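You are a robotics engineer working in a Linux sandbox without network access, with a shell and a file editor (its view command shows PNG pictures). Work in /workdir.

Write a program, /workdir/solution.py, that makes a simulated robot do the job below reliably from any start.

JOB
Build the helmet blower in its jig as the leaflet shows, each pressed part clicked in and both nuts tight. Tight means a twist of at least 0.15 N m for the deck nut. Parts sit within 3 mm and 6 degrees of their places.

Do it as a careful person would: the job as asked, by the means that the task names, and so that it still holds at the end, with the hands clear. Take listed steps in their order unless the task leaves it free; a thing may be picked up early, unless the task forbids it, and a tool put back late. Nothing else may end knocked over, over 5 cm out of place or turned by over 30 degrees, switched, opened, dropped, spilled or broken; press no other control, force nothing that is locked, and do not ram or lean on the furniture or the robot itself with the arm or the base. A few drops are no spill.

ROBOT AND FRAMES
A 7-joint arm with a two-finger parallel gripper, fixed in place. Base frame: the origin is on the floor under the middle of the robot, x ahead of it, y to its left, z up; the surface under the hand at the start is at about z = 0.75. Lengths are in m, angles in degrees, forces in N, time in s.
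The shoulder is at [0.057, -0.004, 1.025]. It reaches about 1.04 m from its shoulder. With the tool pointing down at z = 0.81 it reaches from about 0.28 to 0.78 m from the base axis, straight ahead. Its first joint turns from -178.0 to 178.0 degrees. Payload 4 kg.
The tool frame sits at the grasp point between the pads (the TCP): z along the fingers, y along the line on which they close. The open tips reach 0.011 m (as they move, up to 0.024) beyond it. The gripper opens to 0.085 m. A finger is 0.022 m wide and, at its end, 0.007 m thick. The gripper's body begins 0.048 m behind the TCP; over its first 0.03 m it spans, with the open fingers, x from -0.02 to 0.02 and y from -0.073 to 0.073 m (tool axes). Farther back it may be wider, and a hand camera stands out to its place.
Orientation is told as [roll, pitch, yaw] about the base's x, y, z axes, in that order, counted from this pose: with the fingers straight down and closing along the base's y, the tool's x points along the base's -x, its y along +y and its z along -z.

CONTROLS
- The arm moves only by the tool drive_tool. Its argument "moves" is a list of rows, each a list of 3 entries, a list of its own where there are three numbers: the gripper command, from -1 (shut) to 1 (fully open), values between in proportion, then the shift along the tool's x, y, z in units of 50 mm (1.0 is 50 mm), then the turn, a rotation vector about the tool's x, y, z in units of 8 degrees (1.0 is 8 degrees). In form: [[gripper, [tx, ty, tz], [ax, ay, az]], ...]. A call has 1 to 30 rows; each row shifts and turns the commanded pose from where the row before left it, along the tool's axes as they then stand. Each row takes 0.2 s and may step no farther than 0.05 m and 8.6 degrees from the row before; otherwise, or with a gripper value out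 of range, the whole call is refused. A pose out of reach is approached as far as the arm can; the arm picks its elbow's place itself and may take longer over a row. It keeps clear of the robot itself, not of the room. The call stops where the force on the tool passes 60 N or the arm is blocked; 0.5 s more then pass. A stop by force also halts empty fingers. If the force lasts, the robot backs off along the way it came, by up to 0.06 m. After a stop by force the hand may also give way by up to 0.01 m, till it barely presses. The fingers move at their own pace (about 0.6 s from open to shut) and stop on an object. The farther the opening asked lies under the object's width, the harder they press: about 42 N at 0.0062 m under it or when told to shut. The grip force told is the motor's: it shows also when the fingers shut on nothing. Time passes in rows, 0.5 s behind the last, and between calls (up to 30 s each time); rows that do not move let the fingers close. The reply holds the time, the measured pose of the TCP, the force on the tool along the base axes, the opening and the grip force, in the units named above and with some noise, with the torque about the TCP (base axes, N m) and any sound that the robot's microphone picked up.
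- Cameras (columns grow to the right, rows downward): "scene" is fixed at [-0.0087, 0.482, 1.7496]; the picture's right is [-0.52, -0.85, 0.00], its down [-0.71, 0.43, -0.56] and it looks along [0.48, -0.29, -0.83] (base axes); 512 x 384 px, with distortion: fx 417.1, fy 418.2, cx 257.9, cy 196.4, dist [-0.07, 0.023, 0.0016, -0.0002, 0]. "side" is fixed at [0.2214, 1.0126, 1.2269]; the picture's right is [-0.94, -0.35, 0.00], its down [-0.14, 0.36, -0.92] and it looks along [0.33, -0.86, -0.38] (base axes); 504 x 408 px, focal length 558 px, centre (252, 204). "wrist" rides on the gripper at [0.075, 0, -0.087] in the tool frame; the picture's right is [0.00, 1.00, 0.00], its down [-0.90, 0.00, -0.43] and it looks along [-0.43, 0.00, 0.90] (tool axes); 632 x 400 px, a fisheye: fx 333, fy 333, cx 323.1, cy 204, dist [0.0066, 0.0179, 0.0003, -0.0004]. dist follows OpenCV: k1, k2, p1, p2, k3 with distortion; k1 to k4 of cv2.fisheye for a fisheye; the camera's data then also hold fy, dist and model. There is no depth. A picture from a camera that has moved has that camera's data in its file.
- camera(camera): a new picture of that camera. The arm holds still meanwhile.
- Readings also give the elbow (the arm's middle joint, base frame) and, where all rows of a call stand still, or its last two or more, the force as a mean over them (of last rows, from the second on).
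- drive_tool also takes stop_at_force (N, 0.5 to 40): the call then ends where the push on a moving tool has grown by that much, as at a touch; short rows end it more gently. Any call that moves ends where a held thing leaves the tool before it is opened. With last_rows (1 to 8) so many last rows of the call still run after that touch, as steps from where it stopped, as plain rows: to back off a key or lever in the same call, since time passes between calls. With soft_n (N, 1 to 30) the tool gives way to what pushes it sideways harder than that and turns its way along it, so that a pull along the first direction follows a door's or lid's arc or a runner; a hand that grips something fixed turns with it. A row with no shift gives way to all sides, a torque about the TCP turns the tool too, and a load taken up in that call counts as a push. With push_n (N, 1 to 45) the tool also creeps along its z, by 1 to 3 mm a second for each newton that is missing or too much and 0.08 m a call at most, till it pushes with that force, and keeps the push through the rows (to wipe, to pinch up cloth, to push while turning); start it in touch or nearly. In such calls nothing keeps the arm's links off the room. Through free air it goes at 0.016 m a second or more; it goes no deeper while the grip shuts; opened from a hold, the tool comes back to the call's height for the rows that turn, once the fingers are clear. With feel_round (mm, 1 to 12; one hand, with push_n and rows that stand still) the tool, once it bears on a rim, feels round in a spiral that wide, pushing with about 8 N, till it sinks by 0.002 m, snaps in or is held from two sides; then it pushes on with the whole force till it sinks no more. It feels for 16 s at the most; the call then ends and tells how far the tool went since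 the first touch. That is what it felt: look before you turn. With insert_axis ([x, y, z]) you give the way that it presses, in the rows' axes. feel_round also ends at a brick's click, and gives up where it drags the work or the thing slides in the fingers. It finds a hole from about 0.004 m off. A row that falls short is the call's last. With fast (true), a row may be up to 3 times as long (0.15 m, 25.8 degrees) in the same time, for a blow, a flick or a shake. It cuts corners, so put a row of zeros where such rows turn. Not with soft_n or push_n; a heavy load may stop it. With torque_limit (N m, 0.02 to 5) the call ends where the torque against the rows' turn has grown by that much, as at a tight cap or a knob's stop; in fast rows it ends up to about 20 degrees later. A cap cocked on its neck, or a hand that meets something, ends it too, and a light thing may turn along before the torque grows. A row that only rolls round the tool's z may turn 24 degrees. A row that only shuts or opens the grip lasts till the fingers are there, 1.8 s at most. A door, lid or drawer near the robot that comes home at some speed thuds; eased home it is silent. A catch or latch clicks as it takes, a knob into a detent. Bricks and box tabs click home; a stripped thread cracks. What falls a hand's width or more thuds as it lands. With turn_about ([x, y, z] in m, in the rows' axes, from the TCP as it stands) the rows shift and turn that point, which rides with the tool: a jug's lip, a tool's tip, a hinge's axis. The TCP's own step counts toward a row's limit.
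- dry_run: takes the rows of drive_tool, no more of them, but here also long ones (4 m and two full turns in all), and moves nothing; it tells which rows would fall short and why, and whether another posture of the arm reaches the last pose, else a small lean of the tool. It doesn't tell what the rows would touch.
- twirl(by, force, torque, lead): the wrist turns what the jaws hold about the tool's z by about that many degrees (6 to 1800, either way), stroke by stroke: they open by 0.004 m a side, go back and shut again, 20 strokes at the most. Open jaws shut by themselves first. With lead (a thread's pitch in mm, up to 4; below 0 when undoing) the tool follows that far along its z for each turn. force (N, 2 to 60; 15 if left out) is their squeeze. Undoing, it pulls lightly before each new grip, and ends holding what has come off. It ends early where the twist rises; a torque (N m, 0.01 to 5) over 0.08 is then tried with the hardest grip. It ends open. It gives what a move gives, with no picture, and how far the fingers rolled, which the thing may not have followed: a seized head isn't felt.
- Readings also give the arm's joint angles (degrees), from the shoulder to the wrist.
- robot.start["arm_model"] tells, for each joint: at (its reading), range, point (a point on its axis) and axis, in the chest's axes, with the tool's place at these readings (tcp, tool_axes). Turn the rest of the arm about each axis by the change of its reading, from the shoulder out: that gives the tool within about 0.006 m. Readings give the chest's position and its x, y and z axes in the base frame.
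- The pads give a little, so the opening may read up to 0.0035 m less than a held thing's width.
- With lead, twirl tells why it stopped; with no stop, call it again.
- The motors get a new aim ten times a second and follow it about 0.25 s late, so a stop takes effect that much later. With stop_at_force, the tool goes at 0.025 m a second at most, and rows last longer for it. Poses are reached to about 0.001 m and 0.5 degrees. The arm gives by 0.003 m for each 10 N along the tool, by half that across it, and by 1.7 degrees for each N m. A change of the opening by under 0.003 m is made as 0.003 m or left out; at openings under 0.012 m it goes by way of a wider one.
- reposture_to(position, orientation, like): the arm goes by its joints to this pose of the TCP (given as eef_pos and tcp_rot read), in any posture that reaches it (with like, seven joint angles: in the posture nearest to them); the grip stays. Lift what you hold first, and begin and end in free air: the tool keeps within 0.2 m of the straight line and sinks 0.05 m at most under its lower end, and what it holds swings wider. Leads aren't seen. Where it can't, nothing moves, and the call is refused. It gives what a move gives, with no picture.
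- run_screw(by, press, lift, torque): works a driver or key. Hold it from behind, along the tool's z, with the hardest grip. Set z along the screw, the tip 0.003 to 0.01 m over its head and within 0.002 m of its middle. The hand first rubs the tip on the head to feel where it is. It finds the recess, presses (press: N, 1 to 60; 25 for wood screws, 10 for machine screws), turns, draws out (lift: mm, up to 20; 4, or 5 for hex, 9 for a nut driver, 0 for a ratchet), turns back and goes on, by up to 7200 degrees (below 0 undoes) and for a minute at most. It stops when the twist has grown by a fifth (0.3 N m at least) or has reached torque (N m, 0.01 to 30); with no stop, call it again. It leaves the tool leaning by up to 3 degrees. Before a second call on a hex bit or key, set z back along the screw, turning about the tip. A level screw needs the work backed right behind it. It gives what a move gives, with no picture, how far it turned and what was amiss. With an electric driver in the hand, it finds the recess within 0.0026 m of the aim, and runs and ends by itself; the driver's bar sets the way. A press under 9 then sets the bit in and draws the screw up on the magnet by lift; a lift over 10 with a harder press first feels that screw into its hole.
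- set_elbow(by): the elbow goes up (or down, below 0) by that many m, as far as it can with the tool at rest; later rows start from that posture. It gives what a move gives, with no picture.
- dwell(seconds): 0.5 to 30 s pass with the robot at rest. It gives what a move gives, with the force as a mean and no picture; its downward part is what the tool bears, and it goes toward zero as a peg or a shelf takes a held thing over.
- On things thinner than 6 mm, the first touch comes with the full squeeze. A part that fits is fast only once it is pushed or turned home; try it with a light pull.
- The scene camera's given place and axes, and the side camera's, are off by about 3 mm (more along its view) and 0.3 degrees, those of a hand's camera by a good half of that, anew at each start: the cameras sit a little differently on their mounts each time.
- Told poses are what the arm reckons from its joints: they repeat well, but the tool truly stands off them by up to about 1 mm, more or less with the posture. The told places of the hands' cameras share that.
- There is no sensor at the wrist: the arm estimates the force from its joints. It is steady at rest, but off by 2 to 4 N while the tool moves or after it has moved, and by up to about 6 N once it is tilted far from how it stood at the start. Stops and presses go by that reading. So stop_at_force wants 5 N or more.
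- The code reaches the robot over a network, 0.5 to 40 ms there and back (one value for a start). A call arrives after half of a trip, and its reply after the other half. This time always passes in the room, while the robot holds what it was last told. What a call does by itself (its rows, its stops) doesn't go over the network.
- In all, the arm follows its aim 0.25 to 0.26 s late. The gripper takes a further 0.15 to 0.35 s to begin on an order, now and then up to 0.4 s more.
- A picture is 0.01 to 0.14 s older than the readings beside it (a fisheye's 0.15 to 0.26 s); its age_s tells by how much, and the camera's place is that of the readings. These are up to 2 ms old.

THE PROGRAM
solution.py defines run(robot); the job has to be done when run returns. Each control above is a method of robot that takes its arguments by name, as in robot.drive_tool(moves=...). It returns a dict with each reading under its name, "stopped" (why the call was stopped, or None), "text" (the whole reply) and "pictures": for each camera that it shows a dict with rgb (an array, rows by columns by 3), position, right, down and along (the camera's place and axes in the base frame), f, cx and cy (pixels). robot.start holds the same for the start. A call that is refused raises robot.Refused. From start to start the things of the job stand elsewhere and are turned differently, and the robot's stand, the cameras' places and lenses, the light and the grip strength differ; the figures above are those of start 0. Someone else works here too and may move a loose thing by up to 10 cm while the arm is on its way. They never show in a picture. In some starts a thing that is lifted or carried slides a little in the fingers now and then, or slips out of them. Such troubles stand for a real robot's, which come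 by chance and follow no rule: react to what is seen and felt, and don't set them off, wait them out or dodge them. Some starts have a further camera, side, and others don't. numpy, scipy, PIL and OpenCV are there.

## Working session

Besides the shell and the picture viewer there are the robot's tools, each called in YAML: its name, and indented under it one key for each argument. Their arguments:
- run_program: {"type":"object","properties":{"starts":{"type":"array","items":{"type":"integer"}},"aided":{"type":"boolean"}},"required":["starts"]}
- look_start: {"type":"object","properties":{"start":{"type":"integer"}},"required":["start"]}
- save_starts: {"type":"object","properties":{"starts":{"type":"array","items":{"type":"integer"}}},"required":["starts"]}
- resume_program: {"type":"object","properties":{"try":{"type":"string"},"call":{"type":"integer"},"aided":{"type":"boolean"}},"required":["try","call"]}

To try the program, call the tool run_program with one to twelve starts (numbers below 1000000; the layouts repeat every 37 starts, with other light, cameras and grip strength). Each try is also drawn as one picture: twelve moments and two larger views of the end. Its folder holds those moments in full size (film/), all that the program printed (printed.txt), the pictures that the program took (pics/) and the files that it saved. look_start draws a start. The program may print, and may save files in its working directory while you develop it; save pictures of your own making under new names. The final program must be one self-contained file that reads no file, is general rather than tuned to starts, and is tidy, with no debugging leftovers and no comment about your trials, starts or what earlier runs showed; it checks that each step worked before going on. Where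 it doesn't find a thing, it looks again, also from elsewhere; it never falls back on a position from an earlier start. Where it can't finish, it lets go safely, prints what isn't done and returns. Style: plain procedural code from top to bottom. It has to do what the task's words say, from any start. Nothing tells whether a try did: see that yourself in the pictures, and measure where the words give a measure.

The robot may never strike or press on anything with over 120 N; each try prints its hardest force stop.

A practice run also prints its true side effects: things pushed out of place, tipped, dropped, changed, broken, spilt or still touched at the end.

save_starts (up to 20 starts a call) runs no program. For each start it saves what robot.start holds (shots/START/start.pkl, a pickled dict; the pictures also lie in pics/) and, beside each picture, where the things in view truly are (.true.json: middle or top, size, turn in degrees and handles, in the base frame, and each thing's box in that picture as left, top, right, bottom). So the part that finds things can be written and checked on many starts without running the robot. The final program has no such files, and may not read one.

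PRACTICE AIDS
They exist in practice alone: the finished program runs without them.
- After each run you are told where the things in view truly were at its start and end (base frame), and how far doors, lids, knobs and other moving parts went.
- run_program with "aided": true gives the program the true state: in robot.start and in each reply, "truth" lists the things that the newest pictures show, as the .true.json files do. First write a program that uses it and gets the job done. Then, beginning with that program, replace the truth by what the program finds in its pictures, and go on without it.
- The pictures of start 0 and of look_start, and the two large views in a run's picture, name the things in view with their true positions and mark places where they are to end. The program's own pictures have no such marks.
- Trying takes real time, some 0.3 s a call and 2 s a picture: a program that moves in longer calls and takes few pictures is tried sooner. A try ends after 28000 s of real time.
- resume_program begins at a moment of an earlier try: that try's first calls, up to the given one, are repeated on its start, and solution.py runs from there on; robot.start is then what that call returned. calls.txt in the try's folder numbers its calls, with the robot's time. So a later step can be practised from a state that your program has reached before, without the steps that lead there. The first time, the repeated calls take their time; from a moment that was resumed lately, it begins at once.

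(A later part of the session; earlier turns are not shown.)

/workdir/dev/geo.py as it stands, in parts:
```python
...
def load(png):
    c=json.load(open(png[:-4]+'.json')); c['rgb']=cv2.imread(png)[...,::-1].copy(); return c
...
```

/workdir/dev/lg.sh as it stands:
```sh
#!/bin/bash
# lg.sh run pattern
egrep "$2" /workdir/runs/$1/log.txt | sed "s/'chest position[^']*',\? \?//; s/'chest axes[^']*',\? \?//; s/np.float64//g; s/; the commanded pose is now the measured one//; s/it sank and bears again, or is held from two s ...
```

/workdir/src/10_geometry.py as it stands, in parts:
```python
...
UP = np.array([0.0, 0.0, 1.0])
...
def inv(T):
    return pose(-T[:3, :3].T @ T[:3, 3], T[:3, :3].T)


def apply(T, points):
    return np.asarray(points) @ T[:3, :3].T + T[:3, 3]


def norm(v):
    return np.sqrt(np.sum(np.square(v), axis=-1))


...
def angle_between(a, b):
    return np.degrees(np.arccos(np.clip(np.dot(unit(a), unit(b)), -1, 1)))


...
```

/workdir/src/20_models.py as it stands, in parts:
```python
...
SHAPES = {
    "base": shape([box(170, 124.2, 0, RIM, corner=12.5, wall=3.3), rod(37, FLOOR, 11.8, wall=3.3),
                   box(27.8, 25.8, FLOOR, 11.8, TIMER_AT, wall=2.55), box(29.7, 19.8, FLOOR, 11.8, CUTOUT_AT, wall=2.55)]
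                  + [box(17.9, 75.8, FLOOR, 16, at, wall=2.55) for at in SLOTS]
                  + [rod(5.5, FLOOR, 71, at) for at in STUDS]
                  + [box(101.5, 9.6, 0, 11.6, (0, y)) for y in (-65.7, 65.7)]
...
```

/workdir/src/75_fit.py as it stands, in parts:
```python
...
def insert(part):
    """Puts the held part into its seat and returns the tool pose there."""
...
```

```bash
cd /workdir && for s in 39 45 38; do echo == $s; n=$(grep -m1 "TROUBLE the arm did not" runs/011_start$s/log.txt | sed 's/^\[\([0-9]*\) .*/\1/'); sed -n "$((n-9)),$((n+1))p" runs/011_start$s/calls_full.txt | cut -c1-330; done
```

```text
== 39
56 drive_tool {'moves': 2, 'push_n': 8, 'feel_round': 2.5, 'insert_axis': [-0.001745328365898309, -0.001745325707611866, 0.9999969538288951]} 128.7 [0.418, -0.4612, 0.7971] [-0.3, 0.3, 104.5] [1.1, -0.1, 8.8] [-0.12, 0.19, 0.17] 0.0295 24.0 [-50.6, 50.9, 3.5, 74.8, -3.5, 54.0, -20.7] | mean force: [-0.99, -0.3, 7.38] ; the tool 
57 drive_tool {'moves': 5} 130.2 [0.4186, -0.4616, 0.7957] [-0.3, 0.4, 104.6] [-1.0, 2.7, 18.0] [0.11, 0.3, 0.1] 0.0295 24.5 [-50.5, 51.1, 3.5, 74.8, -3.5, 53.9, -20.7] | mean force: [-0.85, 2.81, 17.64] ; heard: snap
58 drive_tool {'moves': 3} 131.4 [0.4186, -0.4617, 0.7957] [-0.3, 0.4, 104.6] [1.2, 0.0, 8.6] [0.0, 0.23, 0.09] 0.0295 24.2 [-50.5, 51.0, 3.5, 74.8, -3.5, 53.8, -20.6] | mean force: [1.19, 0.09, 8.71]
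59 drive_tool {'moves': 3} 133.3 [0.4186, -0.4617, 0.7958] [-0.3, 0.4, 104.6] [1.1, -0.2, 0.2] [-0.02, 0.23, 0.08] 0.0396 0.1 [-50.5, 51.0, 3.5, 74.9, -3.5, 53.8, -20.7] | mean force: [1.13, -0.33, 0.27]
60 drive_tool {'moves': 6} 135.1 [0.4175, -0.46, 0.8298] [0.2, 0.2, 105.1] [1.3, -2.1, -0.4] [0.35, 0.35, 0.08] 0.0396 0.2 [-50.2, 48.3, 3.9, 73.4, -3.1, 58.3, -20.5] | mean force: [0.92, -2.24, -0.24]
61 drive_tool {'moves': 1} 135.8 [0.4168, -0.4589, 0.8245] [0.6, -0.1, 105.6] [1.0, -1.9, 0.9] [0.21, 0.19, 0.01] 0.0396 0.0 [-49.9, 48.8, 4.0, 73.4, -2.9, 58.2, -20.4] | 
62 camera {'camera': 'wrist'}  | taken
63 drive_tool {'moves': 3} 137.4 [0.4168, -0.4589, 0.8246] [0.6, -0.1, 105.6] [1.0, -2.0, 0.8] [0.21, 0.19, 0.01] 0.0607 0.1 [-49.9, 48.8, 4.0, 73.4, -2.9, 58.2, -20.4] | mean force: [1.23, -1.91, 0.82]
64 drive_tool {'moves': 12} 140.6 [0.2201, -0.5961, 0.8205] [0.3, -0.3, 75.1] [-0.3, -1.9, 0.5] [0.48, 0.03, 0.04] 0.0607 0.1 [-69.7, 53.9, 11.7, 63.8, -10.4, 63.7, -23.5] | mean force: [-0.41, -1.53, -0.46]
65 drive_tool {'moves': 1} 141.3 [0.2206, -0.5965, 0.8156] [0.8, -0.2, 75.6] [-0.5, -1.9, 2.1] [0.24, 0.04, 0.17] 0.0607 0.1 [-69.4, 54.4, 11.9, 63.5, -10.1, 63.6, -23.4] | 
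66 drive_tool {'moves': 3} 142.4 [0.2207, -0.5962, 0.8152] [0.8, -0.2, 75.6] [-0.6, -1.8, 2.1] [0.23, 0.03, 0.17] 0.0607 0.1 [-69.4, 54.5, 11.9, 63.5, -10.1, 63.5, -23.4] | mean force: [-0.46, -1.81, 1.98]
== 45
175 drive_tool {'moves': 2, 'push_n': 8, 'feel_round': 3.5, 'insert_axis': [0.11320321376790675, -0.0017341091432705735, 0.9935703423804965]} 335.2 [0.4401, -0.383, 0.8098] [0.4, -5.4, 134.9] [0.2, -6.0, 10.9] [-0.19, -0.44, -0.16] 0.0221 28.5 [-39.7, 48.6, 10.1, 77.9, -8.1, 59.6, 6.1] | mean force: [0.03, -2.16, 7.35] ; the too
176 drive_tool {'moves': 7} 337.1 [0.4397, -0.3827, 0.805] [0.3, -5.3, 135.0] [-3.5, -2.7, 24.6] [0.13, -0.35, 0.02] 0.0221 28.1 [-39.8, 48.9, 10.0, 78.3, -8.2, 58.8, 6.3] | mean force: [-3.56, -2.66, 24.55] ; heard: snap
177 drive_tool {'moves': 3} 338.2 [0.4397, -0.3825, 0.805] [0.3, -5.2, 134.9] [-0.5, -5.6, 12.5] [0.01, -0.47, -0.01] 0.0221 28.8 [-39.7, 48.8, 10.0, 78.5, -8.2, 58.6, 6.2] | mean force: [-0.6, -5.62, 12.7]
178 drive_tool {'moves': 3} 340.2 [0.4396, -0.3824, 0.8052] [0.3, -5.1, 134.9] [-1.8, -1.3, 1.2] [0.14, -0.33, 0.03] 0.032 0.1 [-39.7, 48.7, 10.0, 78.8, -8.2, 58.4, 6.3] | mean force: [-1.74, -1.34, 1.35]
179 drive_tool {'moves': 8} 342.3 [0.4384, -0.3789, 0.8576] [0.1, -6.5, 135.0] [-1.3, -0.8, -0.5] [0.13, -0.11, -0.15] 0.032 0.0 [-39.6, 45.1, 10.4, 75.2, -7.6, 66.8, 5.8] | mean force: [-1.31, -0.71, -0.45]
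180 drive_tool {'moves': 1} 343.1 [0.4364, -0.3751, 0.8504] [-0.2, -7.6, 135.0] [-1.5, -0.4, 1.4] [0.17, -0.32, -0.04] 0.032 0.0 [-39.8, 45.9, 10.2, 75.2, -7.8, 67.2, 5.9] | 
181 camera {'camera': 'wrist'}  | taken
182 drive_tool {'moves': 3} 344.7 [0.4371, -0.3751, 0.8503] [-0.3, -7.6, 135.0] [-1.6, -0.4, 1.1] [0.13, -0.25, -0.08] 0.0598 0.0 [-39.7, 46.0, 10.2, 75.0, -7.9, 67.3, 5.9] | mean force: [-1.59, -0.36, 1.19]
183 drive_tool {'moves': 11} 347.6 [0.2518, -0.5501, 0.8179] [0.3, -1.2, 109.5] [0.4, -0.8, 0.9] [0.23, 0.03, 0.09] 0.0598 0.0 [-62.6, 50.5, 16.0, 72.4, -13.8, 60.2, 9.7] | mean force: [0.29, -0.83, 0.59]
184 drive_tool {'moves': 1} 348.4 [0.251, -0.5468, 0.8096] [0.4, -2.3, 109.5] [-0.4, -0.1, 1.9] [0.16, -0.01, -0.19] 0.0598 0.1 [-62.6, 51.5, 16.0, 72.2, -13.8, 60.5, 9.6] | 
185 drive_tool {'moves': 3} 349.5 [0.251, -0.5467, 0.8098] [0.4, -2.3, 109.5] [-0.4, -0.2, 2.0] [0.17, -0.01, -0.19] 0.0598 0.1 [-62.6, 51.4, 16.0, 72.2, -13.8, 60.5, 9.6] | mean force: [-0.42, -0.1, 1.96]
== 38
189 drive_tool {'moves': 21} 345.0 [0.0443, -0.5183, 0.8407] [-14.0, 0.0, -2.2] [1.0, 0.5, 0.6] [-0.3, 0.15, 0.04] 0.06 0.1 [-118.2, 41.1, -40.9, 103.3, 46.8, 37.6, -130.5] | mean force: [0.87, 0.46, 0.13]
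190 camera {'camera': 'wrist'}  | taken
191 drive_tool {'moves': 21} 350.5 [0.0376, -0.5321, 0.8519] [0.0, 0.0, 109.8] [0.3, -0.2, -0.9] [-0.15, 0.1, 0.14] 0.0319 0.0 [-124.3, 60.1, -67.5, 82.7, 56.1, 74.6, -17.8] | mean force: [0.38, -0.3, -0.85]
192 camera {'camera': 'wrist'}  | taken
193 drive_tool {'moves': 1} 351.4 [0.0387, -0.5326, 0.8477] [0.0, 0.0, 109.8] [-0.2, -0.6, -0.6] [0.12, 0.12, 0.24] 0.0319 0.1 [-124.1, 60.3, -67.1, 82.9, 56.4, 74.1, -18.0] | 
194 drive_tool {'moves': 12, 'stop_at_force': 8} 354.3 [0.0383, -0.5322, 0.7942] [-0.1, 0.0, 110.3] [-0.4, -0.1, 0.9] [-0.08, -0.08, 0.17] 0.0319 0.1 [-123.5, 64.4, -63.9, 85.5, 60.2, 68.8, -19.9] | 
195 drive_tool {'moves': 3} 356.3 [0.0383, -0.5322, 0.7942] [0.0, 0.0, 110.3] [-0.4, -0.2, 1.0] [-0.08, -0.11, 0.15] 0.0221 26.9 [-123.5, 64.4, -63.9, 85.5, 60.2, 68.8, -19.9] | mean force: [-0.43, -0.16, 1.01]
196 camera {'camera': 'wrist'}  | taken
197 drive_tool {'moves': 3} 357.5 [0.0383, -0.5325, 0.8148] [0.0, 0.0, 110.3] [0.6, -1.3, -0.9] [0.08, 0.13, -0.01] 0.0221 27.3 [-123.6, 62.5, -64.7, 84.7, 58.3, 70.5, -18.8] | 
198 drive_tool {'moves': 16} 359.6 [0.202, -0.4483, 0.8898] [0.6, -0.1, 121.0] [0.2, 0.1, 0.1] [-0.04, 0.09, 0.03] 0.0112 0.1 [-110.2, 52.7, -71.9, 93.8, 52.6, 73.8, -30.8] | heard: thud ; stopped in row 7: the held thing left the tool; the commanded pose is now the measured one
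199 drive_tool {'moves': 3} 361.2 [0.2024, -0.4482, 0.8899] [0.5, -0.1, 121.0] [0.8, 0.0, -0.2] [-0.14, 0.12, 0.11] 0.0139 0.0 [-110.2, 52.7, -71.9, 93.7, 52.5, 73.7, -30.8] | mean force: [0.78, -0.05, -0.27]
```

```bash
cd /workdir && sed -n "52,56p" runs/011_start39/calls_full.txt | cut -c1-900; echo; cat runs/011_start*/calls_full.txt | sed 's/^[^|]*| //' | sed 's/mean force: \[[^]]*\]//; s/[-0-9.]\+/N/g' | sort | uniq -c | sort -rn | head -40 | cut -c1-400
```

```text
52 drive_tool {'moves': 5, 'stop_at_force': 8} 108.3 [0.419, -0.4609, 0.8095] [0.0, 0.1, 105.2] [-0.3, -2.0, 1.1] [0.2, 0.04, -0.05] 0.0295 24.6 [-50.9, 50.1, 2.4, 73.9, -2.2, 56.0, -21.1] | mean force: [-0.22, -1.9, 0.97]
53 camera {'camera': 'wrist'}  | taken
54 drive_tool {'moves': 2} 109.4 [0.4195, -0.4612, 0.8059] [0.0, 0.1, 105.2] [-0.2, -1.5, -0.4] [0.19, -0.07, 0.08] 0.0295 24.5 [-50.9, 50.4, 2.4, 73.9, -2.2, 55.7, -21.1] | 
55 drive_tool {'moves': 9, 'stop_at_force': 6} 111.2 [0.4191, -0.4614, 0.8026] [0.1, 0.1, 105.2] [0.2, -1.5, 0.1] [0.42, 0.13, -0.08] 0.0295 24.6 [-50.9, 50.7, 2.5, 74.0, -2.3, 55.3, -21.0] | stopped in row 6: the force on the tool changed by as much as was asked; the commanded pose now lies on the row's line, as far along as the tool got
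56 drive_tool {'moves': 2, 'push_n': 8, 'feel_round': 2.5, 'insert_axis': [-0.001745328365898309, -0.001745325707611866, 0.9999969538288951]} 128.7 [0.418, -0.4612, 0.7971] [-0.3, 0.3, 104.5] [1.1, -0.1, 8.8] [-0.12, 0.19, 0.17] 0.0295 24.0 [-50.6, 50.9, 3.5, 74.8, -3.5, 54.0, -20.7] | mean force: [-0.99, -0.3, 7.38] ; the tool went since the first touch: [-0.0008, 0.0001, -0.0001]

   3318 
   1184 taken
     59 stopped in row N: the force on the tool changed by as much as was asked; the commanded pose now lies on the row's line, as far along as the tool got
     31  ; heard: snap
     22  ; the tool went since the first touch: [N, N, N] ; stopped in row N: it sank and bears again, or is held from two sides; the commanded pose is now the measured one
      8 stopped in row N: the torque grew by the amount asked; the commanded pose is now the measured one
      7  ; the tool went since the first touch: [N, N, N]
      5 stopped in row N: the held thing left the tool; the commanded pose is now the measured one
      2 out of reach, approached as far as the arm can: row N (row N: joint N at its end (N is at the shoulder); short by N m and N degrees)
      2 heard: thud ; stopped in row N: the held thing left the tool; the commanded pose is now the measured one
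      1  ; the tool went since the first touch: [N, N, N] ; heard: snap ; stopped in row N: it sank and bears again, or is held from two sides; the commanded pose is now the measured one
```

```bash
cd /workdir && for s in 38 39 40 41 42 43 45 46 47 49 50 67; do echo == $s; dev/lg.sh 011_start$s "TROUBLE|STUCK|SLID" 200 | grep -v "the arm did not get where it was sent None" | head -12; done
```

```text
== 38
[52 107s 296r] SLID? 0.46 [-1.1 -0.0 4.4 0.0 2.5 0.0] T(-0.0,1.2,-1.8 z[0.757, 0.799] tilt91 yaw9.0)
[198 360s 984r] TROUBLE the arm did not get where it was sent stopped in row 7: the held thing left the tool
[291 512s 1336r] SLID? 0.38 [-0.3 0.0 -0.9 0.0 -0.0 0.0] T(0.3,0.5,0.5 z[0.766, 0.778] tilt1 yaw-57.0)
[316 567s 1498r] TROUBLE the hand can not turn round the right nut None
[376 633s 1590r] STUCK the right nut could not be fitted
== 39
[131 212s 599r] STUCK the fan could not be fitted
== 40
[142 254s 725r] SLID? 0.64 [-0.9 0.2 -1.0 -0.0 0.7 0.5] T(-0.8,0.8,0.6 z[0.765, 0.785] tilt90 yaw-174.0)
[160 285s 802r] SLID? 0.19 [-0.6 -0.0 1.4 0.0 -0.2 -0.0] T(0.9,0.7,0.1 z[0.764, 0.833] tilt0 yaw100.0)
[179 320s 883r] SLID? 0.38 [-0.1 -0.0 -1.0 -0.0 -0.8 -0.1] T(-0.6,-0.2,1.3 z[0.772, 0.841] tilt0 yaw-135.0)
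[201 357s 989r] SLID? 0.28 [1.8 0.0 0.4 -0.0 -3.5 -0.0] T(0.4,0.5,0.0 z[0.765, 0.793] tilt180 yaw-100.0)
[220 393s 1069r] SLID? 0.68 [-0.5 0.0 -1.5 -0.0 -0.1 0.0] T(0.2,0.4,1.8 z[0.774, 0.802] tilt179 yaw46.0)
[390 717s 1943r] SLID? 0.25 [-1.1 -0.0 1.4 -0.0 1.1 -0.1] T(-110.5,144.3,8.0 z[0.756, 0.841] tilt0 yaw-135.0)
[422 772s 2042r] STUCK the left nut can not be gripped where it is
== 41
[84 160s 454r] SLID? 0.22 [-1.5 0.0 1.9 -0.0 0.0 -0.0] T(0.1,-1.0,-2.5 z[0.765, 0.807] tilt0 yaw-78.0)
[169 287s 845r] TROUBLE the right filter does not go in None
[192 324s 931r] SLID? 0.25 [0.3 0.0 0.6 -0.0 -0.8 0.2] T(0.8,2.8,-1.1 z[0.777, 0.826] tilt0 yaw90.0)
[235 400s 1118r] SLID? 0.25 [0.3 -0.0 0.7 0.0 -0.3 -0.3] T(0.2,-0.3,0.9 z[0.764, 0.833] tilt1 yaw121.0)
[254 439s 1192r] SLID? 0.44 [-0.5 -0.0 -1.3 -0.0 -1.2 0.0] T(-0.3,0.3,1.8 z[0.773, 0.842] tilt1 yaw-91.0)
[294 522s 1396r] SLID? 0.58 [-0.7 -0.0 2.9 0.0 0.5 -0.1] T(-2.6,0.5,-1.1 z[0.771, 0.799] tilt0 yaw90.0)
[316 554s 1480r] SLID? 0.54 [-0.9 0.0 -0.4 0.0 0.0 -0.1] T(-0.9,1.3,0.3 z[0.839, 0.898] tilt0 yaw-90.0)
[426 770s 2101r] TROUBLE the right nut does not sit right None
[441 793s 2151r] TROUBLE the arm did not get where it was sent stopped in row 13: the held thing left the tool
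[503 862s 2295r] STUCK the right nut can not be found
== 42
[201 350s 958r] SLID? 0.78 [-0.6 0.0 -0.2 -0.0 -0.2 0.0] T(-0.4,0.2,0.8 z[0.774, 0.802] tilt179 yaw-135.0)
[224 391s 1096r] SLID? 0.37 [0.1 0.0 -0.7 -0.0 0.5 -0.3] T(-0.2,-0.5,1.7 z[0.838, 0.898] tilt0 yaw-135.0)
[227 395s 1111r] SLID? 0.4 [0.3 0.0 -0.9 -0.0 0.5 -0.3] T(-0.3,-1.0,2.0 z[0.792, 0.852] tilt0 yaw-135.0)
[329 598s 1747r] TROUBLE the right nut does not sit right None
[344 620s 1796r] TROUBLE the arm did not get where it was sent stopped in row 8: the held thing left the tool
[406 692s 1960r] STUCK the right nut can not be found
== 43
[52 109s 283r] SLID? 0.31 [0.1 0.0 1.4 -0.0 0.0 -0.1] T(1.8,-0.7,-1.7 z[0.765, 0.808] tilt1 yaw171.0)
[94 174s 464r] SLID? 0.32 [0.2 0.0 -0.5 -0.0 -0.7 0.3] T(0.2,1.1,0.8 z[0.807, 0.83] tilt0 yaw-75.0)
[163 294s 866r] SLID? 0.73 [1.0 -0.0 0.6 -0.0 1.4 0.3] T(0.0,-1.4,-0.2 z[0.766, 0.836] tilt1 yaw20.0)
[182 327s 949r] SLID? 0.19 [-0.5 -0.0 -0.4 -0.0 0.2 -0.0] T(-0.1,0.1,0.7 z[0.773, 0.842] tilt0 yaw90.0)
[203 362s 1051r] SLID? 0.65 [1.2 0.0 -0.1 -0.0 1.7 0.1] T(0.0,-0.8,0.6 z[0.766, 0.794] tilt179 yaw-160.0)
[222 393s 1118r] SLID? 0.39 [-0.6 0.0 -0.5 -0.0 0.2 -0.0] T(0.2,-0.1,0.6 z[0.773, 0.801] tilt179 yaw-90.0)
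[245 437s 1258r] SLID? 0.35 [-0.1 0.0 -1.3 -0.0 0.1 -0.0] T(-0.2,-0.5,1.4 z[0.839, 0.899] tilt0 yaw-90.0)
[276 502s 1459r] TROUBLE the hand can not turn round the right nut None
[342 574s 1570r] STUCK the right nut could not be fitted
== 45
[122 220s 649r] SLID? 0.39 [-1.0 0.0 -0.4 0.0 -1.3 0.2] T(-0.3,0.0,0.5 z[0.777, 0.825] tilt0 yaw45.0)
[143 256s 745r] SLID? 0.24 [0.5 -0.0 0.9 0.0 0.2 0.1] T(-0.5,0.6,-0.2 z[0.766, 0.835] tilt0 yaw-20.0)
[162 290s 827r] SLID? 0.3 [-0.4 0.0 -1.7 -0.0 6.7 0.1] T(1.0,-0.2,1.6 z[0.773, 0.842] tilt0 yaw45.0)
[250 419s 1164r] STUCK the cutout could not be fitted
== 46
[149 257s 794r] TROUBLE the left filter does not go in None
[153 263s 813r] SLID? 0.22 [-0.4 0.0 5.1 0.0 -0.1 -0.1] T(-2.3,0.5,-7.4 z[0.768, 0.816] tilt1 yaw5.0)
[287 458s 1371r] STUCK the timer can not be found
== 47
[180 316s 870r] SLID? 0.47 [-0.8 0.0 0.4 0.0 -1.6 0.1] T(-0.0,-0.4,0.8 z[0.767, 0.836] tilt0 yaw-120.0)
[225 400s 1077r] SLID? 0.44 [-1.4 0.0 -0.2 0.0 0.1 -0.2] T(0.8,-0.6,1.0 z[0.765, 0.856] tilt0 yaw-135.0)
[261 460s 1193r] SLID? 0.5 [0.1 -0.0 1.4 0.0 0.6 -0.1] T(0.2,-0.7,0.3 z[0.766, 0.795] tilt0 yaw21.0)
[301 522s 1319r] TROUBLE the arm did not get where it was sent stopped in row 5: the held thing left the tool
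[350 598s 1492r] SLID? 0.37 [-2.4 -0.0 11.2 0.0 -19.8 0.0] T(3.5,7.9,-10.1 z[0.832, 0.845] tilt2 yaw143.0)
[356 626s 1596r] TROUBLE the hand can not turn round the right nut None
[422 698s 1686r] STUCK the right nut could not be fitted
== 49
[52 108s 305r] SLID? 0.16 [-0.1 0.0 1.4 0.0 0.5 0.1] T(-0.6,-0.3,-4.0 z[0.768, 0.81] tilt1 yaw69.0)
[208 358s 1068r] SLID? 0.29 [0.5 0.0 0.1 0.0 0.2 0.0] T(0.5,0.6,-0.2 z[0.839, 0.898] tilt0 yaw-135.0)
[211 362s 1081r] SLID? 0.27 [0.7 0.0 0.4 -0.0 -0.3 0.2] T(-0.2,1.3,-1.2 z[0.793, 0.852] tilt0 yaw-135.0)
[233 399s 1162r] SLID? 0.26 [-0.1 0.0 0.5 0.0 2.9 -0.0] T(0.0,1.1,-0.9 z[0.832, 0.844] tilt0 yaw59.0)
[309 558s 1667r] TROUBLE the hand can not turn round the left nut None
[375 630s 1768r] STUCK the left nut could not be fitted
== 50
[143 255s 703r] SLID? 0.34 [-1.2 0.2 3.2 0.0 -2.0 0.4] T(-1.0,1.1,-1.0 z[0.765, 0.786] tilt89 yaw-172.0)
[161 286s 775r] SLID? 0.22 [-0.4 0.0 0.7 -0.0 -0.2 0.0] T(0.6,-0.1,1.0 z[0.765, 0.834] tilt0 yaw100.0)
[256 451s 1216r] SLID? 0.71 [-1.2 0.0 -0.2 -0.0 0.1 -0.0] T(-0.1,-0.2,1.0 z[0.838, 0.899] tilt0 yaw-135.0)
[374 674s 1865r] TROUBLE the arm did not get where it was sent stopped in row 13: the held thing left the tool
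[459 826s 2307r] TROUBLE the left nut does not sit right None
[474 855s 2373r] TROUBLE the arm did not get where it was sent stopped in row 9: the held thing left the tool
[519 923s 2494r] TROUBLE the fingers did not close on the left nut as they should None
[532 949s 2531r] TROUBLE the fingers did not close on the left nut as they should None
[556 998s 2601r] TROUBLE the fingers met something on the way down to the left nut stopped in row 4: the force on the tool changed by as much as was asked; the commanded pose now lies on the row's lin
[569 1028s 2646r] TROUBLE the fingers did not close on the left nut as they should None
[582 1054s 2694r] TROUBLE the fingers did not close on the left nut as they should None
[595 1082s 2747r] TROUBLE the fingers did not close on the left nut as they should None
== 67
[70 138s 361r] TROUBLE the arm did not get where it was sent stopped in row 1: the held thing left the tool
[118 212s 581r] SLID? 0.3 [-0.4 -0.0 0.4 0.0 0.4 -0.3] T(-0.3,0.7,0.4 z[0.807, 0.83] tilt0 yaw-105.0)
[155 267s 751r] SLID? 0.34 [0.3 -0.0 4.4 -0.0 0.2 0.2] T(-0.5,-0.6,2.0 z[0.771, 0.82] tilt0 yaw-135.0)
[178 308s 870r] SLID? 0.41 [0.3 -0.0 2.1 0.0 -0.6 -0.1] T(-0.5,-0.8,-0.9 z[0.777, 0.825] tilt0 yaw46.0)
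[197 333s 965r] TROUBLE the left filter does not go in None
[201 340s 982r] SLID? 0.35 [0.1 -0.0 1.6 0.0 -0.1 -0.1] T(-0.3,0.4,-0.3 z[0.765, 0.813] tilt0 yaw-15.0)
[240 418s 1165r] TROUBLE the fingers did not close on the timer as they should None
[271 479s 1291r] SLID? 0.25 [0.3 0.0 -1.8 -0.0 -3.0 0.0] T(-0.5,-0.3,1.6 z[0.764, 0.787] tilt90 yaw-178.0)
[289 510s 1347r] SLID? 0.4 [0.5 -0.0 0.4 -0.0 -2.9 -0.0] T(1.8,-1.0,0.9 z[0.765, 0.834] tilt1 yaw159.0)
[308 542s 1413r] SLID? 0.29 [-0.0 -0.0 0.5 0.0 3.4 -0.2] T(-0.4,0.3,0.1 z[0.773, 0.842] tilt1 yaw-136.0)
[366 634s 1601r] SLID? 0.48 [-0.4 -0.0 2.7 -0.0 0.1 0.0] T(-0.9,0.4,-0.8 z[0.772, 0.8] tilt0 yaw45.0)
[374 644s 1629r] SLID? 0.3 [0.2 -0.0 1.1 -0.0 -6.2 -0.0] T(-2.5,1.7,-5.1 z[0.778, 0.806] tilt1 yaw45.0)
```

```bash
cd /workdir && dev/lg.sh 011_start41 "." 210 | awk '/CHECKPOINT right filter/{f=1} /CHECKPOINT left filter/{f=0} f' | head -42
```

```text
[134 239s 682r] CHECKPOINT right filter
[139 247s 701r] inspect right filter [(0.52)] (113.3,7.9,1.9 yaw1.2 tilt0.7) moved [-0.4 -1.0 2.1 -0.5 1.4 -0.6] T(-1.1,0.6,2.0 z[0.756, 0.804] tilt0 yaw91.0)
[139 247s 701r] flat 0.42 [-0.1 0.1 -1.9 -0.2 -0.7 0.2] T(-0.9,1.1,0.1 z[0.756, 0.804] tilt0 yaw91.0)
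[139 247s 701r] plan right filter HOME c0.7 w70 tipz23.0 m5/5 lean1/0 wrist-67/-72
[141 250s 709r] hover 0.32 [-0.1 1.2 -0.0 0.0 -0.0 -0.2]
[144 255s 720r] grip 70.0 of 70.0 36.4 [0.0 -0.2 0.0 -0.3 0.1 -0.0]
[145 255s 724r] gripped 0.28 [-0.1 0.0 -0.0 -0.0 -0.0 -0.1] T(0.3,0.8,2.0 z[0.756, 0.804] tilt0 yaw91.0)
[149 260s 738r] hold 0.28 [-0.0 -0.0 0.0 -0.0 -0.0 0.0] T(0.0,1.0,2.2 z[0.775, 0.823] tilt1 yaw90.0)
[149 260s 738r] host 0.63 [0.1 0.6 -0.0 0.0 0.0 -0.0]
[150 260s 740r] lined [-0.1 0.5 -0.6 0.2 -0.1 -0.1] T(0.3,1.2,1.7 z[0.773, 0.821] tilt1 yaw90.0)
[151 263s 752r] entered 1.9 of 12.0 [0.3 -0.5 -1.9 -0.1 0.1 -0.0] [-1.1, -1.5, 1.9] True False T(0.3,0.8,2.0 z[0.76, 0.808] tilt1 yaw90.0)
[152 265s 758r] pressed 0.003 1.7 [0.1 -0.3 -1.7 0.1 -0.0 -0.0] [-3.2, -0.9, 11.1] False T(0.6,0.7,1.8 z[0.76, 0.808] tilt1 yaw90.0)
[153 266s 762r] eased 1.9 [0.1 -0.4 -1.9 0.0 0.0 0.0] [-1.3, -1.5, 1.9]
[156 268s 771r] hold 0.24 [0.3 0.0 -0.0 -0.0 0.0 -0.0] T(0.8,0.5,1.9 z[0.775, 0.823] tilt1 yaw90.0)
[156 268s 771r] host 0.67 [-0.0 0.3 0.0 -0.0 0.0 -0.1]
[157 269s 773r] lined [-0.1 0.1 -0.1 -0.1 0.2 -0.1] T(0.3,1.2,2.3 z[0.772, 0.82] tilt1 yaw90.0)
[158 272s 783r] entered 1.7 of 12.0 [0.4 -0.3 -1.7 -0.1 0.2 -0.1] [-2.2, -1.4, 1.6] True False T(0.7,0.7,1.9 z[0.76, 0.808] tilt1 yaw90.0)
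[159 273s 789r] pressed 0.003 1.5 [0.1 -0.3 -1.5 0.1 -0.1 -0.0] [-4.6, -0.7, 10.8] False T(-0.0,0.7,1.7 z[0.76, 0.808] tilt1 yaw90.0)
[160 274s 794r] eased 1.7 [-0.2 0.0 -1.7 0.1 0.1 0.1] [-1.9, -3.5, 1.6]
[163 277s 805r] hold 0.25 [0.1 0.0 -0.0 -0.0 0.0 -0.0] T(0.1,0.6,2.1 z[0.775, 0.823] tilt1 yaw90.0)
[163 277s 805r] host 0.65 [-0.4 -0.5 0.0 0.0 0.0 -0.2]
[164 278s 809r] lined [-0.3 0.7 0.1 0.3 -0.1 -0.2] T(-0.1,0.9,2.1 z[0.772, 0.821] tilt1 yaw90.0)
[165 279s 815r] entered 13.7 of 12.0 [-0.2 0.8 -13.7 -0.0 -0.2 0.2] [-2.3, -0.8, 1.6] True False T(0.7,0.8,1.9 z[0.772, 0.82] tilt0 yaw90.0)
[166 283s 832r] felt 1.9 [-0.2 -0.9 -1.9 -0.1 -0.2 0.3] ['stopped in row 2: SANK'] False T(0.4,0.8,2.1 z[0.76, 0.808] tilt0 yaw90.0)
[167 284s 837r] pressed 0.003 1.7 [0.1 -0.4 -1.7 0.1 -0.0 0.0] [-2.5, -0.2, 10.9] False T(0.8,0.7,1.9 z[0.76, 0.808] tilt0 yaw90.0)
[168 285s 841r] eased 1.8 [0.2 -0.5 -1.8 0.0 0.0 0.0] [-0.7, -0.8, 4.0]
[169 287s 845r] TROUBLE the right filter does not go in None
[173 293s 864r] hold 0.27 [0.1 -0.0 0.0 0.0 0.0 -0.3] T(0.7,0.7,1.9 z[0.762, 0.81] tilt1 yaw110.0)
[175 295s 870r] put [-0.1 0.0 -2.1 -0.0 0.0 -0.2] [-0.9, 0.7, 6.0] None
[182 309s 895r] inspect right filter [(0.56)] (360.0,-231.6,-6.6 yaw20.6 tilt0.3) moved [-0.5 -1.5 -2.7 -0.2 -0.2 0.4] T(-1.1,0.9,-0.6 z[0.75, 0.798] tilt0 yaw110.0)
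[182 309s 895r] flat 0.57 [-0.0 0.2 0.6 0.2 0.2 0.1] T(-0.9,0.9,-0.0 z[0.75, 0.798] tilt0 yaw110.0)
[182 309s 895r] plan right filter HOME c0.6 w70 tipz23.0 m5/5 lean0/0 wrist-7/-72
[184 313s 903r] hover 0.58 [-0.3 -0.0 -0.0 -0.0 0.0 -0.2]
[187 317s 909r] grip 70.0 of 70.0 30.2 [0.6 -0.0 -0.7 0.2 0.2 -0.1]
[188 317s 912r] gripped 0.28 [-1.3 0.0 0.7 0.0 0.0 -0.1] T(-0.2,1.8,-0.0 z[0.75, 0.798] tilt0 yaw110.0)
[192 324s 931r] hold 0.18 [0.4 0.0 0.0 0.0 -0.0 -0.2] T(0.8,2.9,-0.5 z[0.777, 0.826] tilt0 yaw90.0)
[192 324s 931r] SLID? 0.25 [0.3 0.0 0.6 -0.0 -0.8 0.2] T(0.8,2.8,-1.1 z[0.777, 0.826] tilt0 yaw90.0)
[192 324s 931r] host 0.65 [-0.8 -0.2 0.0 -0.0 0.0 -0.2]
[193 326s 934r] lined [-0.1 -0.0 -1.0 0.2 0.0 -0.2] T(0.8,2.1,0.2 z[0.775, 0.823] tilt0 yaw90.0)
[194 329s 947r] entered -0.1 of 12.0 [-0.5 -0.5 0.1 0.3 -0.1 -0.1] [0.8, 0.3, 2.6] False False T(0.4,2.5,0.1 z[0.76, 0.808] tilt0 yaw90.0)
[195 330s 952r] pressed 0.003 -0.3 [-0.0 -0.1 0.3 0.0 0.1 -0.0] [-1.6, 0.2, 7.2] False T(0.5,2.5,-0.1 z[0.76, 0.808] tilt0 yaw90.0)
[196 331s 956r] eased -0.2 [-0.0 -0.1 0.2 -0.1 0.1 -0.0] [-0.8, -0.7, 1.4]
```

```bash
cd /workdir && dev/lg.sh 011_start46 "." 210 | awk '/CHECKPOINT left filter/{f=1} /CHECKPOINT timer/{f=0} f' | head -40; echo; dev/lg.sh 011_start67 "." 210 | awk '/CHECKPOINT left filter/{f=1} /CHECKPOINT timer/{f=0} f' | head -32
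```

```text
[115 202s 624r] CHECKPOINT left filter
[120 211s 648r] inspect left filter [(0.55)] (180.1,39.5,-2.5 yaw-0.1 tilt0.3) moved [0.5 -1.2 -2.3 -0.6 -0.4 -0.1] T(2.1,1.0,-2.5 z[0.756, 0.804] tilt0 yaw-135.0)
[120 211s 648r] plan left filter HOME c0.8 w70 tipz23.0 m5/5 lean0/0 wrist-67/90
[122 218s 662r] hover 0.51 [1.8 0.4 -0.0 -0.0 0.0 -0.1]
[125 223s 675r] grip 70.0 of 70.0 44.2 [-0.1 0.7 -0.2 -0.2 0.0 0.1]
[126 223s 678r] gripped 0.29 [-1.0 0.0 0.2 0.0 -0.0 -0.0] T(0.4,1.7,-2.5 z[0.756, 0.804] tilt0 yaw-135.0)
[130 233s 702r] hold 0.24 [0.0 -0.0 -0.0 -0.0 0.0 -0.1] T(-1.3,-0.5,-2.0 z[0.779, 0.828] tilt0 yaw45.0)
[130 233s 702r] host 0.37 [-0.4 0.4 -0.0 0.0 -0.0 0.1]
[131 234s 704r] lined [-0.1 0.0 0.0 -0.1 0.2 0.2] T(-1.4,-0.9,-2.0 z[0.776, 0.825] tilt0 yaw45.0)
[132 235s 708r] entered 9.8 of 12.0 [0.1 0.7 -9.8 -0.1 0.2 0.2] [-1.7, 1.6, 1.2] True False T(-1.8,-0.2,-2.2 z[0.772, 0.82] tilt0 yaw45.0)
[133 237s 718r] pressed 0.003 9.4 [0.0 0.6 -9.4 -0.3 0.0 0.0] [-4.3, 3.5, 20.6] False T(-1.3,-0.7,-2.6 z[0.772, 0.82] tilt0 yaw45.0)
[134 239s 723r] eased 9.8 [0.2 -0.8 -9.8 0.0 0.0 0.0] [-0.1, -0.7, 1.2]
[137 241s 733r] hold 0.21 [-0.1 -0.0 -0.0 -0.0 0.0 -0.0] T(-1.0,-0.7,-2.4 z[0.779, 0.827] tilt1 yaw45.0)
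[137 241s 733r] host 0.39 [-0.5 0.3 -0.0 0.0 -0.0 0.1]
[138 242s 736r] lined [-0.3 -0.6 -0.1 0.3 -0.1 -0.3] T(-1.1,-0.5,-2.9 z[0.776, 0.825] tilt1 yaw45.0)
[139 244s 742r] entered 9.8 of 12.0 [-0.3 0.3 -9.8 -0.2 -0.1 -0.3] [0.3, 1.1, 0.7] True False T(-1.3,-0.2,-2.2 z[0.772, 0.82] tilt0 yaw45.0)
[140 246s 753r] pressed 0.003 9.5 [0.3 0.5 -9.5 -0.2 0.1 0.0] [-3.3, 4.0, 21.0] False T(-1.7,-0.3,-2.5 z[0.772, 0.82] tilt0 yaw45.0)
[141 247s 760r] eased 9.7 [0.6 -0.7 -9.7 0.0 0.0 0.0] [-1.1, 0.0, 1.7]
[144 250s 767r] hold 0.24 [-0.1 -0.0 -0.0 0.0 0.0 -0.1] T(-1.8,-0.9,-3.0 z[0.779, 0.828] tilt0 yaw45.0)
[144 250s 767r] host 0.38 [-0.5 0.5 -0.0 0.0 -0.0 0.1]
[145 250s 769r] lined [0.5 -0.5 0.2 -0.1 -0.1 0.2] T(-1.2,-1.2,-2.2 z[0.776, 0.824] tilt0 yaw45.0)
[146 252s 776r] entered 9.6 of 12.0 [0.1 -0.2 -9.6 -0.2 -0.1 0.2] [-0.5, -0.5, 0.2] True False T(-1.2,-0.7,-2.4 z[0.772, 0.82] tilt0 yaw45.0)
[147 255s 785r] pressed 0.003 9.4 [0.3 1.0 -9.4 -0.1 0.1 0.0] [-3.9, 3.8, 20.1] False T(-1.3,-1.2,-2.6 z[0.772, 0.82] tilt0 yaw45.0)
[148 256s 790r] eased 9.8 [0.3 -0.7 -9.8 0.6 0.1 -0.0] [-0.9, 0.2, 1.4]
[149 257s 794r] TROUBLE the left filter does not go in None
[153 263s 812r] hold 0.18 [-0.5 -0.0 0.0 0.0 0.0 -0.0] T(-2.0,0.6,-2.3 z[0.768, 0.816] tilt1 yaw5.0)
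[153 263s 813r] SLID? 0.22 [-0.4 0.0 5.1 0.0 -0.1 -0.1] T(-2.3,0.5,-7.4 z[0.768, 0.816] tilt1 yaw5.0)
[155 266s 820r] put [-0.4 0.1 0.3 0.3 -0.2 0.3] [0.3, 0.1, -1.2] None
[162 280s 846r] inspect left filter [(0.38)] (-421.9,-170.4,-17.3 yaw139.3 tilt0.5) moved [1.8 1.4 -11.0 0.1 -0.5 -0.3] T(-0.4,2.3,-11.2 z[0.75, 0.798] tilt0 yaw4.0)
[162 280s 846r] plan left filter HOME c0.8 w70 tipz23.0 m5/5 lean0/0 wrist5/90
[164 284s 855r] hover 0.24 [-0.6 -0.7 0.0 -0.0 -0.0 -0.2]
[167 289s 863r] grip 70.0 of 70.0 43.6 [0.4 -0.4 0.1 -0.1 -0.1 0.3]
[168 289s 865r] gripped 0.31 [-1.3 0.0 -0.1 0.0 0.0 -0.0] T(-2.9,-0.1,-11.2 z[0.75, 0.798] tilt0 yaw4.0)
[172 295s 884r] hold 0.25 [0.3 -0.0 -0.0 -0.0 0.0 0.0] T(-1.3,-1.1,-11.5 z[0.788, 0.836] tilt0 yaw45.0)
[172 295s 884r] host 0.41 [-0.6 0.4 -0.0 0.0 -0.0 0.0]
[173 296s 887r] lined [0.2 -0.2 0.5 -0.1 -0.1 0.1] T(-2.2,-1.4,-11.5 z[0.785, 0.833] tilt1 yaw45.0)
[174 299s 893r] entered 0.7 of 12.0 [-0.1 0.3 -0.7 0.2 0.3 0.1] [-1.2, -1.0, 3.3] False False T(-2.1,-0.9,-11.3 z[0.772, 0.82] tilt0 yaw45.0)
[175 300s 898r] pressed 0.003 0.6 [0.1 0.2 -0.6 0.0 0.0 0.0] [-2.1, -0.2, 7.5] False T(-1.9,-1.0,-11.4 z[0.772, 0.82] tilt0 yaw45.0)
[176 302s 903r] eased 0.7 [0.0 0.3 -0.7 0.0 0.0 0.0] [-1.0, -1.1, 2.7]
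[179 305s 914r] seat left filter 0.27 2.1 [0.3 -2.0 0.0 0.3 -0.1 -3.5] False T(-2.9,-0.9,-12.0 z[0.772, 0.82] tilt0 yaw45.0)

[163 278s 795r] CHECKPOINT left filter
[168 288s 818r] inspect left filter [(0.53)] (180.1,40.3,0.0 yaw-0.2 tilt0.1) moved [0.2 -0.5 -0.3 -0.5 -0.3 -0.1] T(-0.4,0.3,0.9 z[0.756, 0.804] tilt0 yaw-135.0)
[168 288s 818r] flat 0.53 [-0.0 -0.0 -0.0 -0.0 0.1 -0.0] T(-0.4,0.4,0.9 z[0.756, 0.804] tilt0 yaw-135.0)
[168 288s 818r] plan left filter HOME c0.8 w70 tipz23.0 m5/5 lean0/0 wrist-72/85
[170 294s 833r] hover 0.34 [-0.2 -0.0 -0.0 -0.0 0.0 -0.1]
[173 298s 840r] grip 70.1 of 70.0 26.5 [0.3 -0.6 0.1 -0.1 -0.1 0.3]
[174 298s 843r] gripped 0.24 [-0.5 -0.0 -0.1 -0.0 -0.0 0.2] T(0.3,0.2,0.9 z[0.756, 0.804] tilt0 yaw-135.0)
[178 308s 870r] hold 0.32 [1.2 -0.0 0.0 0.0 -0.0 -0.0] T(-0.6,-0.9,1.1 z[0.777, 0.825] tilt0 yaw46.0)
[178 308s 870r] SLID? 0.41 [0.3 -0.0 2.1 0.0 -0.6 -0.1] T(-0.5,-0.8,-0.9 z[0.777, 0.825] tilt0 yaw46.0)
[178 308s 870r] host 0.6 [-0.6 -0.1 0.0 0.0 -0.0 -0.2]
[179 309s 874r] lined [0.1 0.8 0.8 -0.1 0.1 -0.2] T(-0.4,-0.5,-1.8 z[0.776, 0.824] tilt1 yaw46.0)
[180 311s 881r] entered 9.9 of 12.0 [0.1 0.9 -9.9 -0.1 0.1 -0.2] [-0.1, -0.5, 1.6] True False T(-0.4,-0.7,-1.1 z[0.772, 0.82] tilt0 yaw46.0)
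[181 313s 893r] pressed 0.003 9.5 [0.4 0.4 -9.5 -0.3 0.1 0.0] [-3.1, 1.1, 19.0] False T(-0.8,-0.8,-1.5 z[0.771, 0.82] tilt1 yaw46.0)
[182 315s 899r] eased 9.7 [0.6 -1.2 -9.7 0.0 0.0 -0.1] [0.3, -1.3, 1.0]
[185 317s 907r] hold 0.41 [0.0 -0.0 -0.0 0.0 0.0 -0.2] T(-0.7,-0.7,-1.1 z[0.779, 0.827] tilt1 yaw46.0)
[185 317s 907r] host 0.63 [-0.7 -0.2 -0.0 0.0 -0.0 -0.3]
[186 318s 909r] lined [-0.4 -0.7 0.3 -0.0 0.1 0.2] T(-0.8,-0.7,-1.3 z[0.776, 0.824] tilt1 yaw45.0)
[187 320s 915r] entered 9.8 of 12.0 [0.2 0.2 -9.8 -0.1 0.1 0.2] [-0.9, 0.8, 1.9] True False T(-0.8,-1.0,-1.2 z[0.772, 0.82] tilt1 yaw45.0)
[188 322s 924r] pressed 0.003 9.5 [0.5 0.8 -9.5 -0.1 -0.2 -0.0] [-3.6, 2.2, 19.8] False T(0.0,-0.3,-1.5 z[0.772, 0.82] tilt0 yaw45.0)
[189 324s 930r] eased 9.9 [0.8 -1.0 -9.9 0.2 -0.3 0.0] [0.3, -0.6, 1.7]
[192 326s 937r] hold 0.42 [-0.2 -0.0 -0.0 0.0 0.0 -0.2] T(-0.6,-0.5,-1.5 z[0.779, 0.828] tilt0 yaw46.0)
[192 326s 937r] host 0.62 [-0.5 -0.1 -0.0 0.0 -0.0 -0.3]
[193 327s 939r] lined [0.0 -1.0 0.3 0.2 -0.2 -0.2] T(-0.8,-0.4,-1.3 z[0.776, 0.824] tilt0 yaw46.0)
[194 329s 946r] entered 9.9 of 12.0 [0.6 0.6 -9.9 -0.2 0.1 -0.0] [-1.0, -1.0, 1.3] True False T(-0.1,-0.2,-1.1 z[0.772, 0.82] tilt0 yaw45.0)
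[195 331s 955r] pressed 0.003 9.5 [-0.2 0.5 -9.5 -0.2 0.1 0.0] [-3.6, 0.5, 18.3] False T(0.0,-0.7,-1.5 z[0.771, 0.82] tilt1 yaw45.0)
[196 332s 961r] eased 9.7 [-0.2 -0.9 -9.7 0.0 0.0 0.0] [-0.6, -1.8, 1.2]
[197 333s 965r] TROUBLE the left filter does not go in None
[201 340s 982r] hold 0.25 [0.9 0.0 0.0 0.0 0.0 -0.2] T(-0.4,0.5,1.4 z[0.765, 0.813] tilt0 yaw-15.0)
[201 340s 982r] SLID? 0.35 [0.1 -0.0 1.6 0.0 -0.1 -0.1] T(-0.3,0.4,-0.3 z[0.765, 0.813] tilt0 yaw-15.0)
[203 343s 988r] put [-0.3 0.2 1.1 -0.0 -0.2 0.2] [0.5, -1.3, 0.9] None
[210 356s 1013r] inspect left filter [(0.61)] (-361.1,-168.8,-6.7 yaw119.9 tilt0.6) moved [2.0 0.5 0.4 0.0 -0.8 0.1] T(0.3,-0.1,0.5 z[0.75, 0.798] tilt0 yaw-15.0)
[210 356s 1013r] flat 0.56 [-0.4 -0.3 0.7 -0.0 0.6 0.1] T(0.1,-0.3,1.1 z[0.75, 0.798] tilt0 yaw-15.0)
```

```bash
cd /workdir && cat dev/core.py dev/data.py && cat > dev/slides.py <<'EOF'
import sys,pickle,glob,numpy as np
sys.path.insert(0,'/workdir/dev')
from core import *
TN={'deck':'blower deck','duct':'air duct','prop':'liner prop','filter':'air filter','heater':'heater ring','guard':'nozzle guard','fan':'fan','timer':'timer','cutout':'thermal cutout','wheel':'timer wheel','motor':'fan motor','nut':'deck nut'}
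np.set_printoptions(precision=1,suppress=True,linewidth=200)
for d in sorted(glob.glob(f'/workdir/runs/{sys.argv[1]}_start*')):
    L=pickle.load(open(d+'/looks.pkl','rb')); last=None
    for l in L:
        if not l['held']: last=None; continue
        p=next(p for p in l['parts'] if p['name']==l['held']); k=p['kind']
        c=apply(l['tool']@l['hold'],SHAPES[k]['middle'])
        tr=l['truth']; tr=tr['things'] if isinstance(tr,dict) else tr
        ts=[t for t in tr if t['name']==TN[k]]
        if not ts: continue
        t=min(ts,key=lambda t:norm(c-t['centre'])); q=apply(inv(l['tool']),t['centre'])*1e3
        if last is not None and last[0]==l['held'] and 1.8<norm(q-last[1])<60:
            print(d[-10:],l['call'],l['held'],'d',q-last[1],'tilt',last[2],t.get('tilt'),'lean %.0f'%angle_between(-l['tool'][:3,2],UP),'w %.1f'%(l['width']*1e3))
        last=(l['held'],q,t.get('tilt'))
EOF
python3 dev/slides.py 011
```

```text
import glob,sys,time
sys.path.insert(0,'/workdir/dev')
for f in sorted(glob.glob('/workdir/src/*.py')): exec(compile(open(f).read(),f,'exec'))
import geo,json,pickle
def truth(s):
    th={}
    for f in glob.glob(f'/workdir/shots/{s%37}/pics/*.true.json'):
        for t in json.load(open(f))['things']: th[(t['name'],tuple(t['centre']))]=t
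    return list(th.values())
def true_jig(s):
    l=[t for t in truth(s) if t['name']=='liner prop']; c=np.mean([t['centre'] for t in l],0)
    return pose([*c[:2],0.756])@turn('z',l[0]['yaw'])@shift(0.35333,-0.02467,0)
def fake(s):
    begin(types.SimpleNamespace(start=geo.start(s)))
exec(open('/workdir/dev/data.py').read())
# offline access to a run's wrist pictures as views
import os
def run_views(run,calib=True):
    d=glob.glob(f'/workdir/runs/{run}')[0]; s=int(d.split('start')[-1]); 
    fake(s%37 if s>39 else s)
    looks=pickle.load(open(d+'/looks.pkl','rb')); fs=sorted(glob.glob(d+'/pics/*wrist.png'))[-len(looks):]
    if os.path.exists(d+'/calib.npy'): S.jig,S.mount=np.load(d+'/calib.npy')
    else: S.jig,S.mount=looks[-1]['jig'],looks[-1]['mount']
    out=[]
    for f,l in zip(fs,looks):
        v=make_view(geo.load(f)); v['T']=v['told']@S.mount; v['tool']=l['tool']; v['hand']=[(l['tool']@T,p) for T,p in fingers(l['width'])]; v['look']=l; out.append(v)
    return out
def overlay(view,items,scale=3,centre=None,half=60):
    im=view['rgb'][...,::-1]; im=(255*(im/255.)**0.7).astype(np.uint8)
    o=np.zeros(2)
    if centre is not None:
        c=project(view,apply(inv(view['T']),centre)); o=np.round(c-half); im=cv2.warpAffine(im,np.array([[1,0,-o[0]],[0,1,-o[1]]]),(2*half,2*half))
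    im=cv2.resize(im,None,fx=scale,fy=scale,interpolation=cv2.INTER_CUBIC)
    for k,(T,m) in enumerate(items):
        p,_=edges_in_view(m,T,view,[])
        for q in (project(view,apply(inv(view['T'])@T,p))-o+0.5)*scale-0.5: cv2.circle(im,(int(q[0]*4),int(q[1]*4)),3,[(0,255,0),(255,0,255),(0,255,255)][k%3],-1,cv2.LINE_AA,2)
    return im
def sheet(ims,cols,f='a'):
    ims=list(ims)
    while len(ims)%cols: ims.append(ims[0]*0)
    cv2.imwrite(f'/workdir/tmp/{f}.png',np.vstack([np.hstack(ims[i:i+cols]) for i in range(0,len(ims),cols)]))
11_start38 52 motor d [0.2 0.  3.4] tilt 90 91 lean 0 w 29.3
11_start41 294 cutout d [ 0.7 -0.8  1.9] tilt 1 0 lean 0 w 23.9
11_start47 140 left filter d [-0.1  0.3  2.4] tilt 90 2 lean 69 w 70.1
11_start47 225 duct d [ 1.5  1.  -0.2] tilt 90 0 lean 48 w 55.0
11_start50 180 timer d [ 1.3 -1.1  0.6] tilt 0 0 lean 0 w 22.0
11_start67 141 right filter d [-0.1  0.2  4.8] tilt 0 0 lean 0 w 70.1
11_start67 201 left filter d [-0.3  0.3  2.9] tilt 0 0 lean 0 w 70.1
11_start67 374 cutout d [-1.1 -0.2 -3.4] tilt 0 1 lean 0 w 24.0
```

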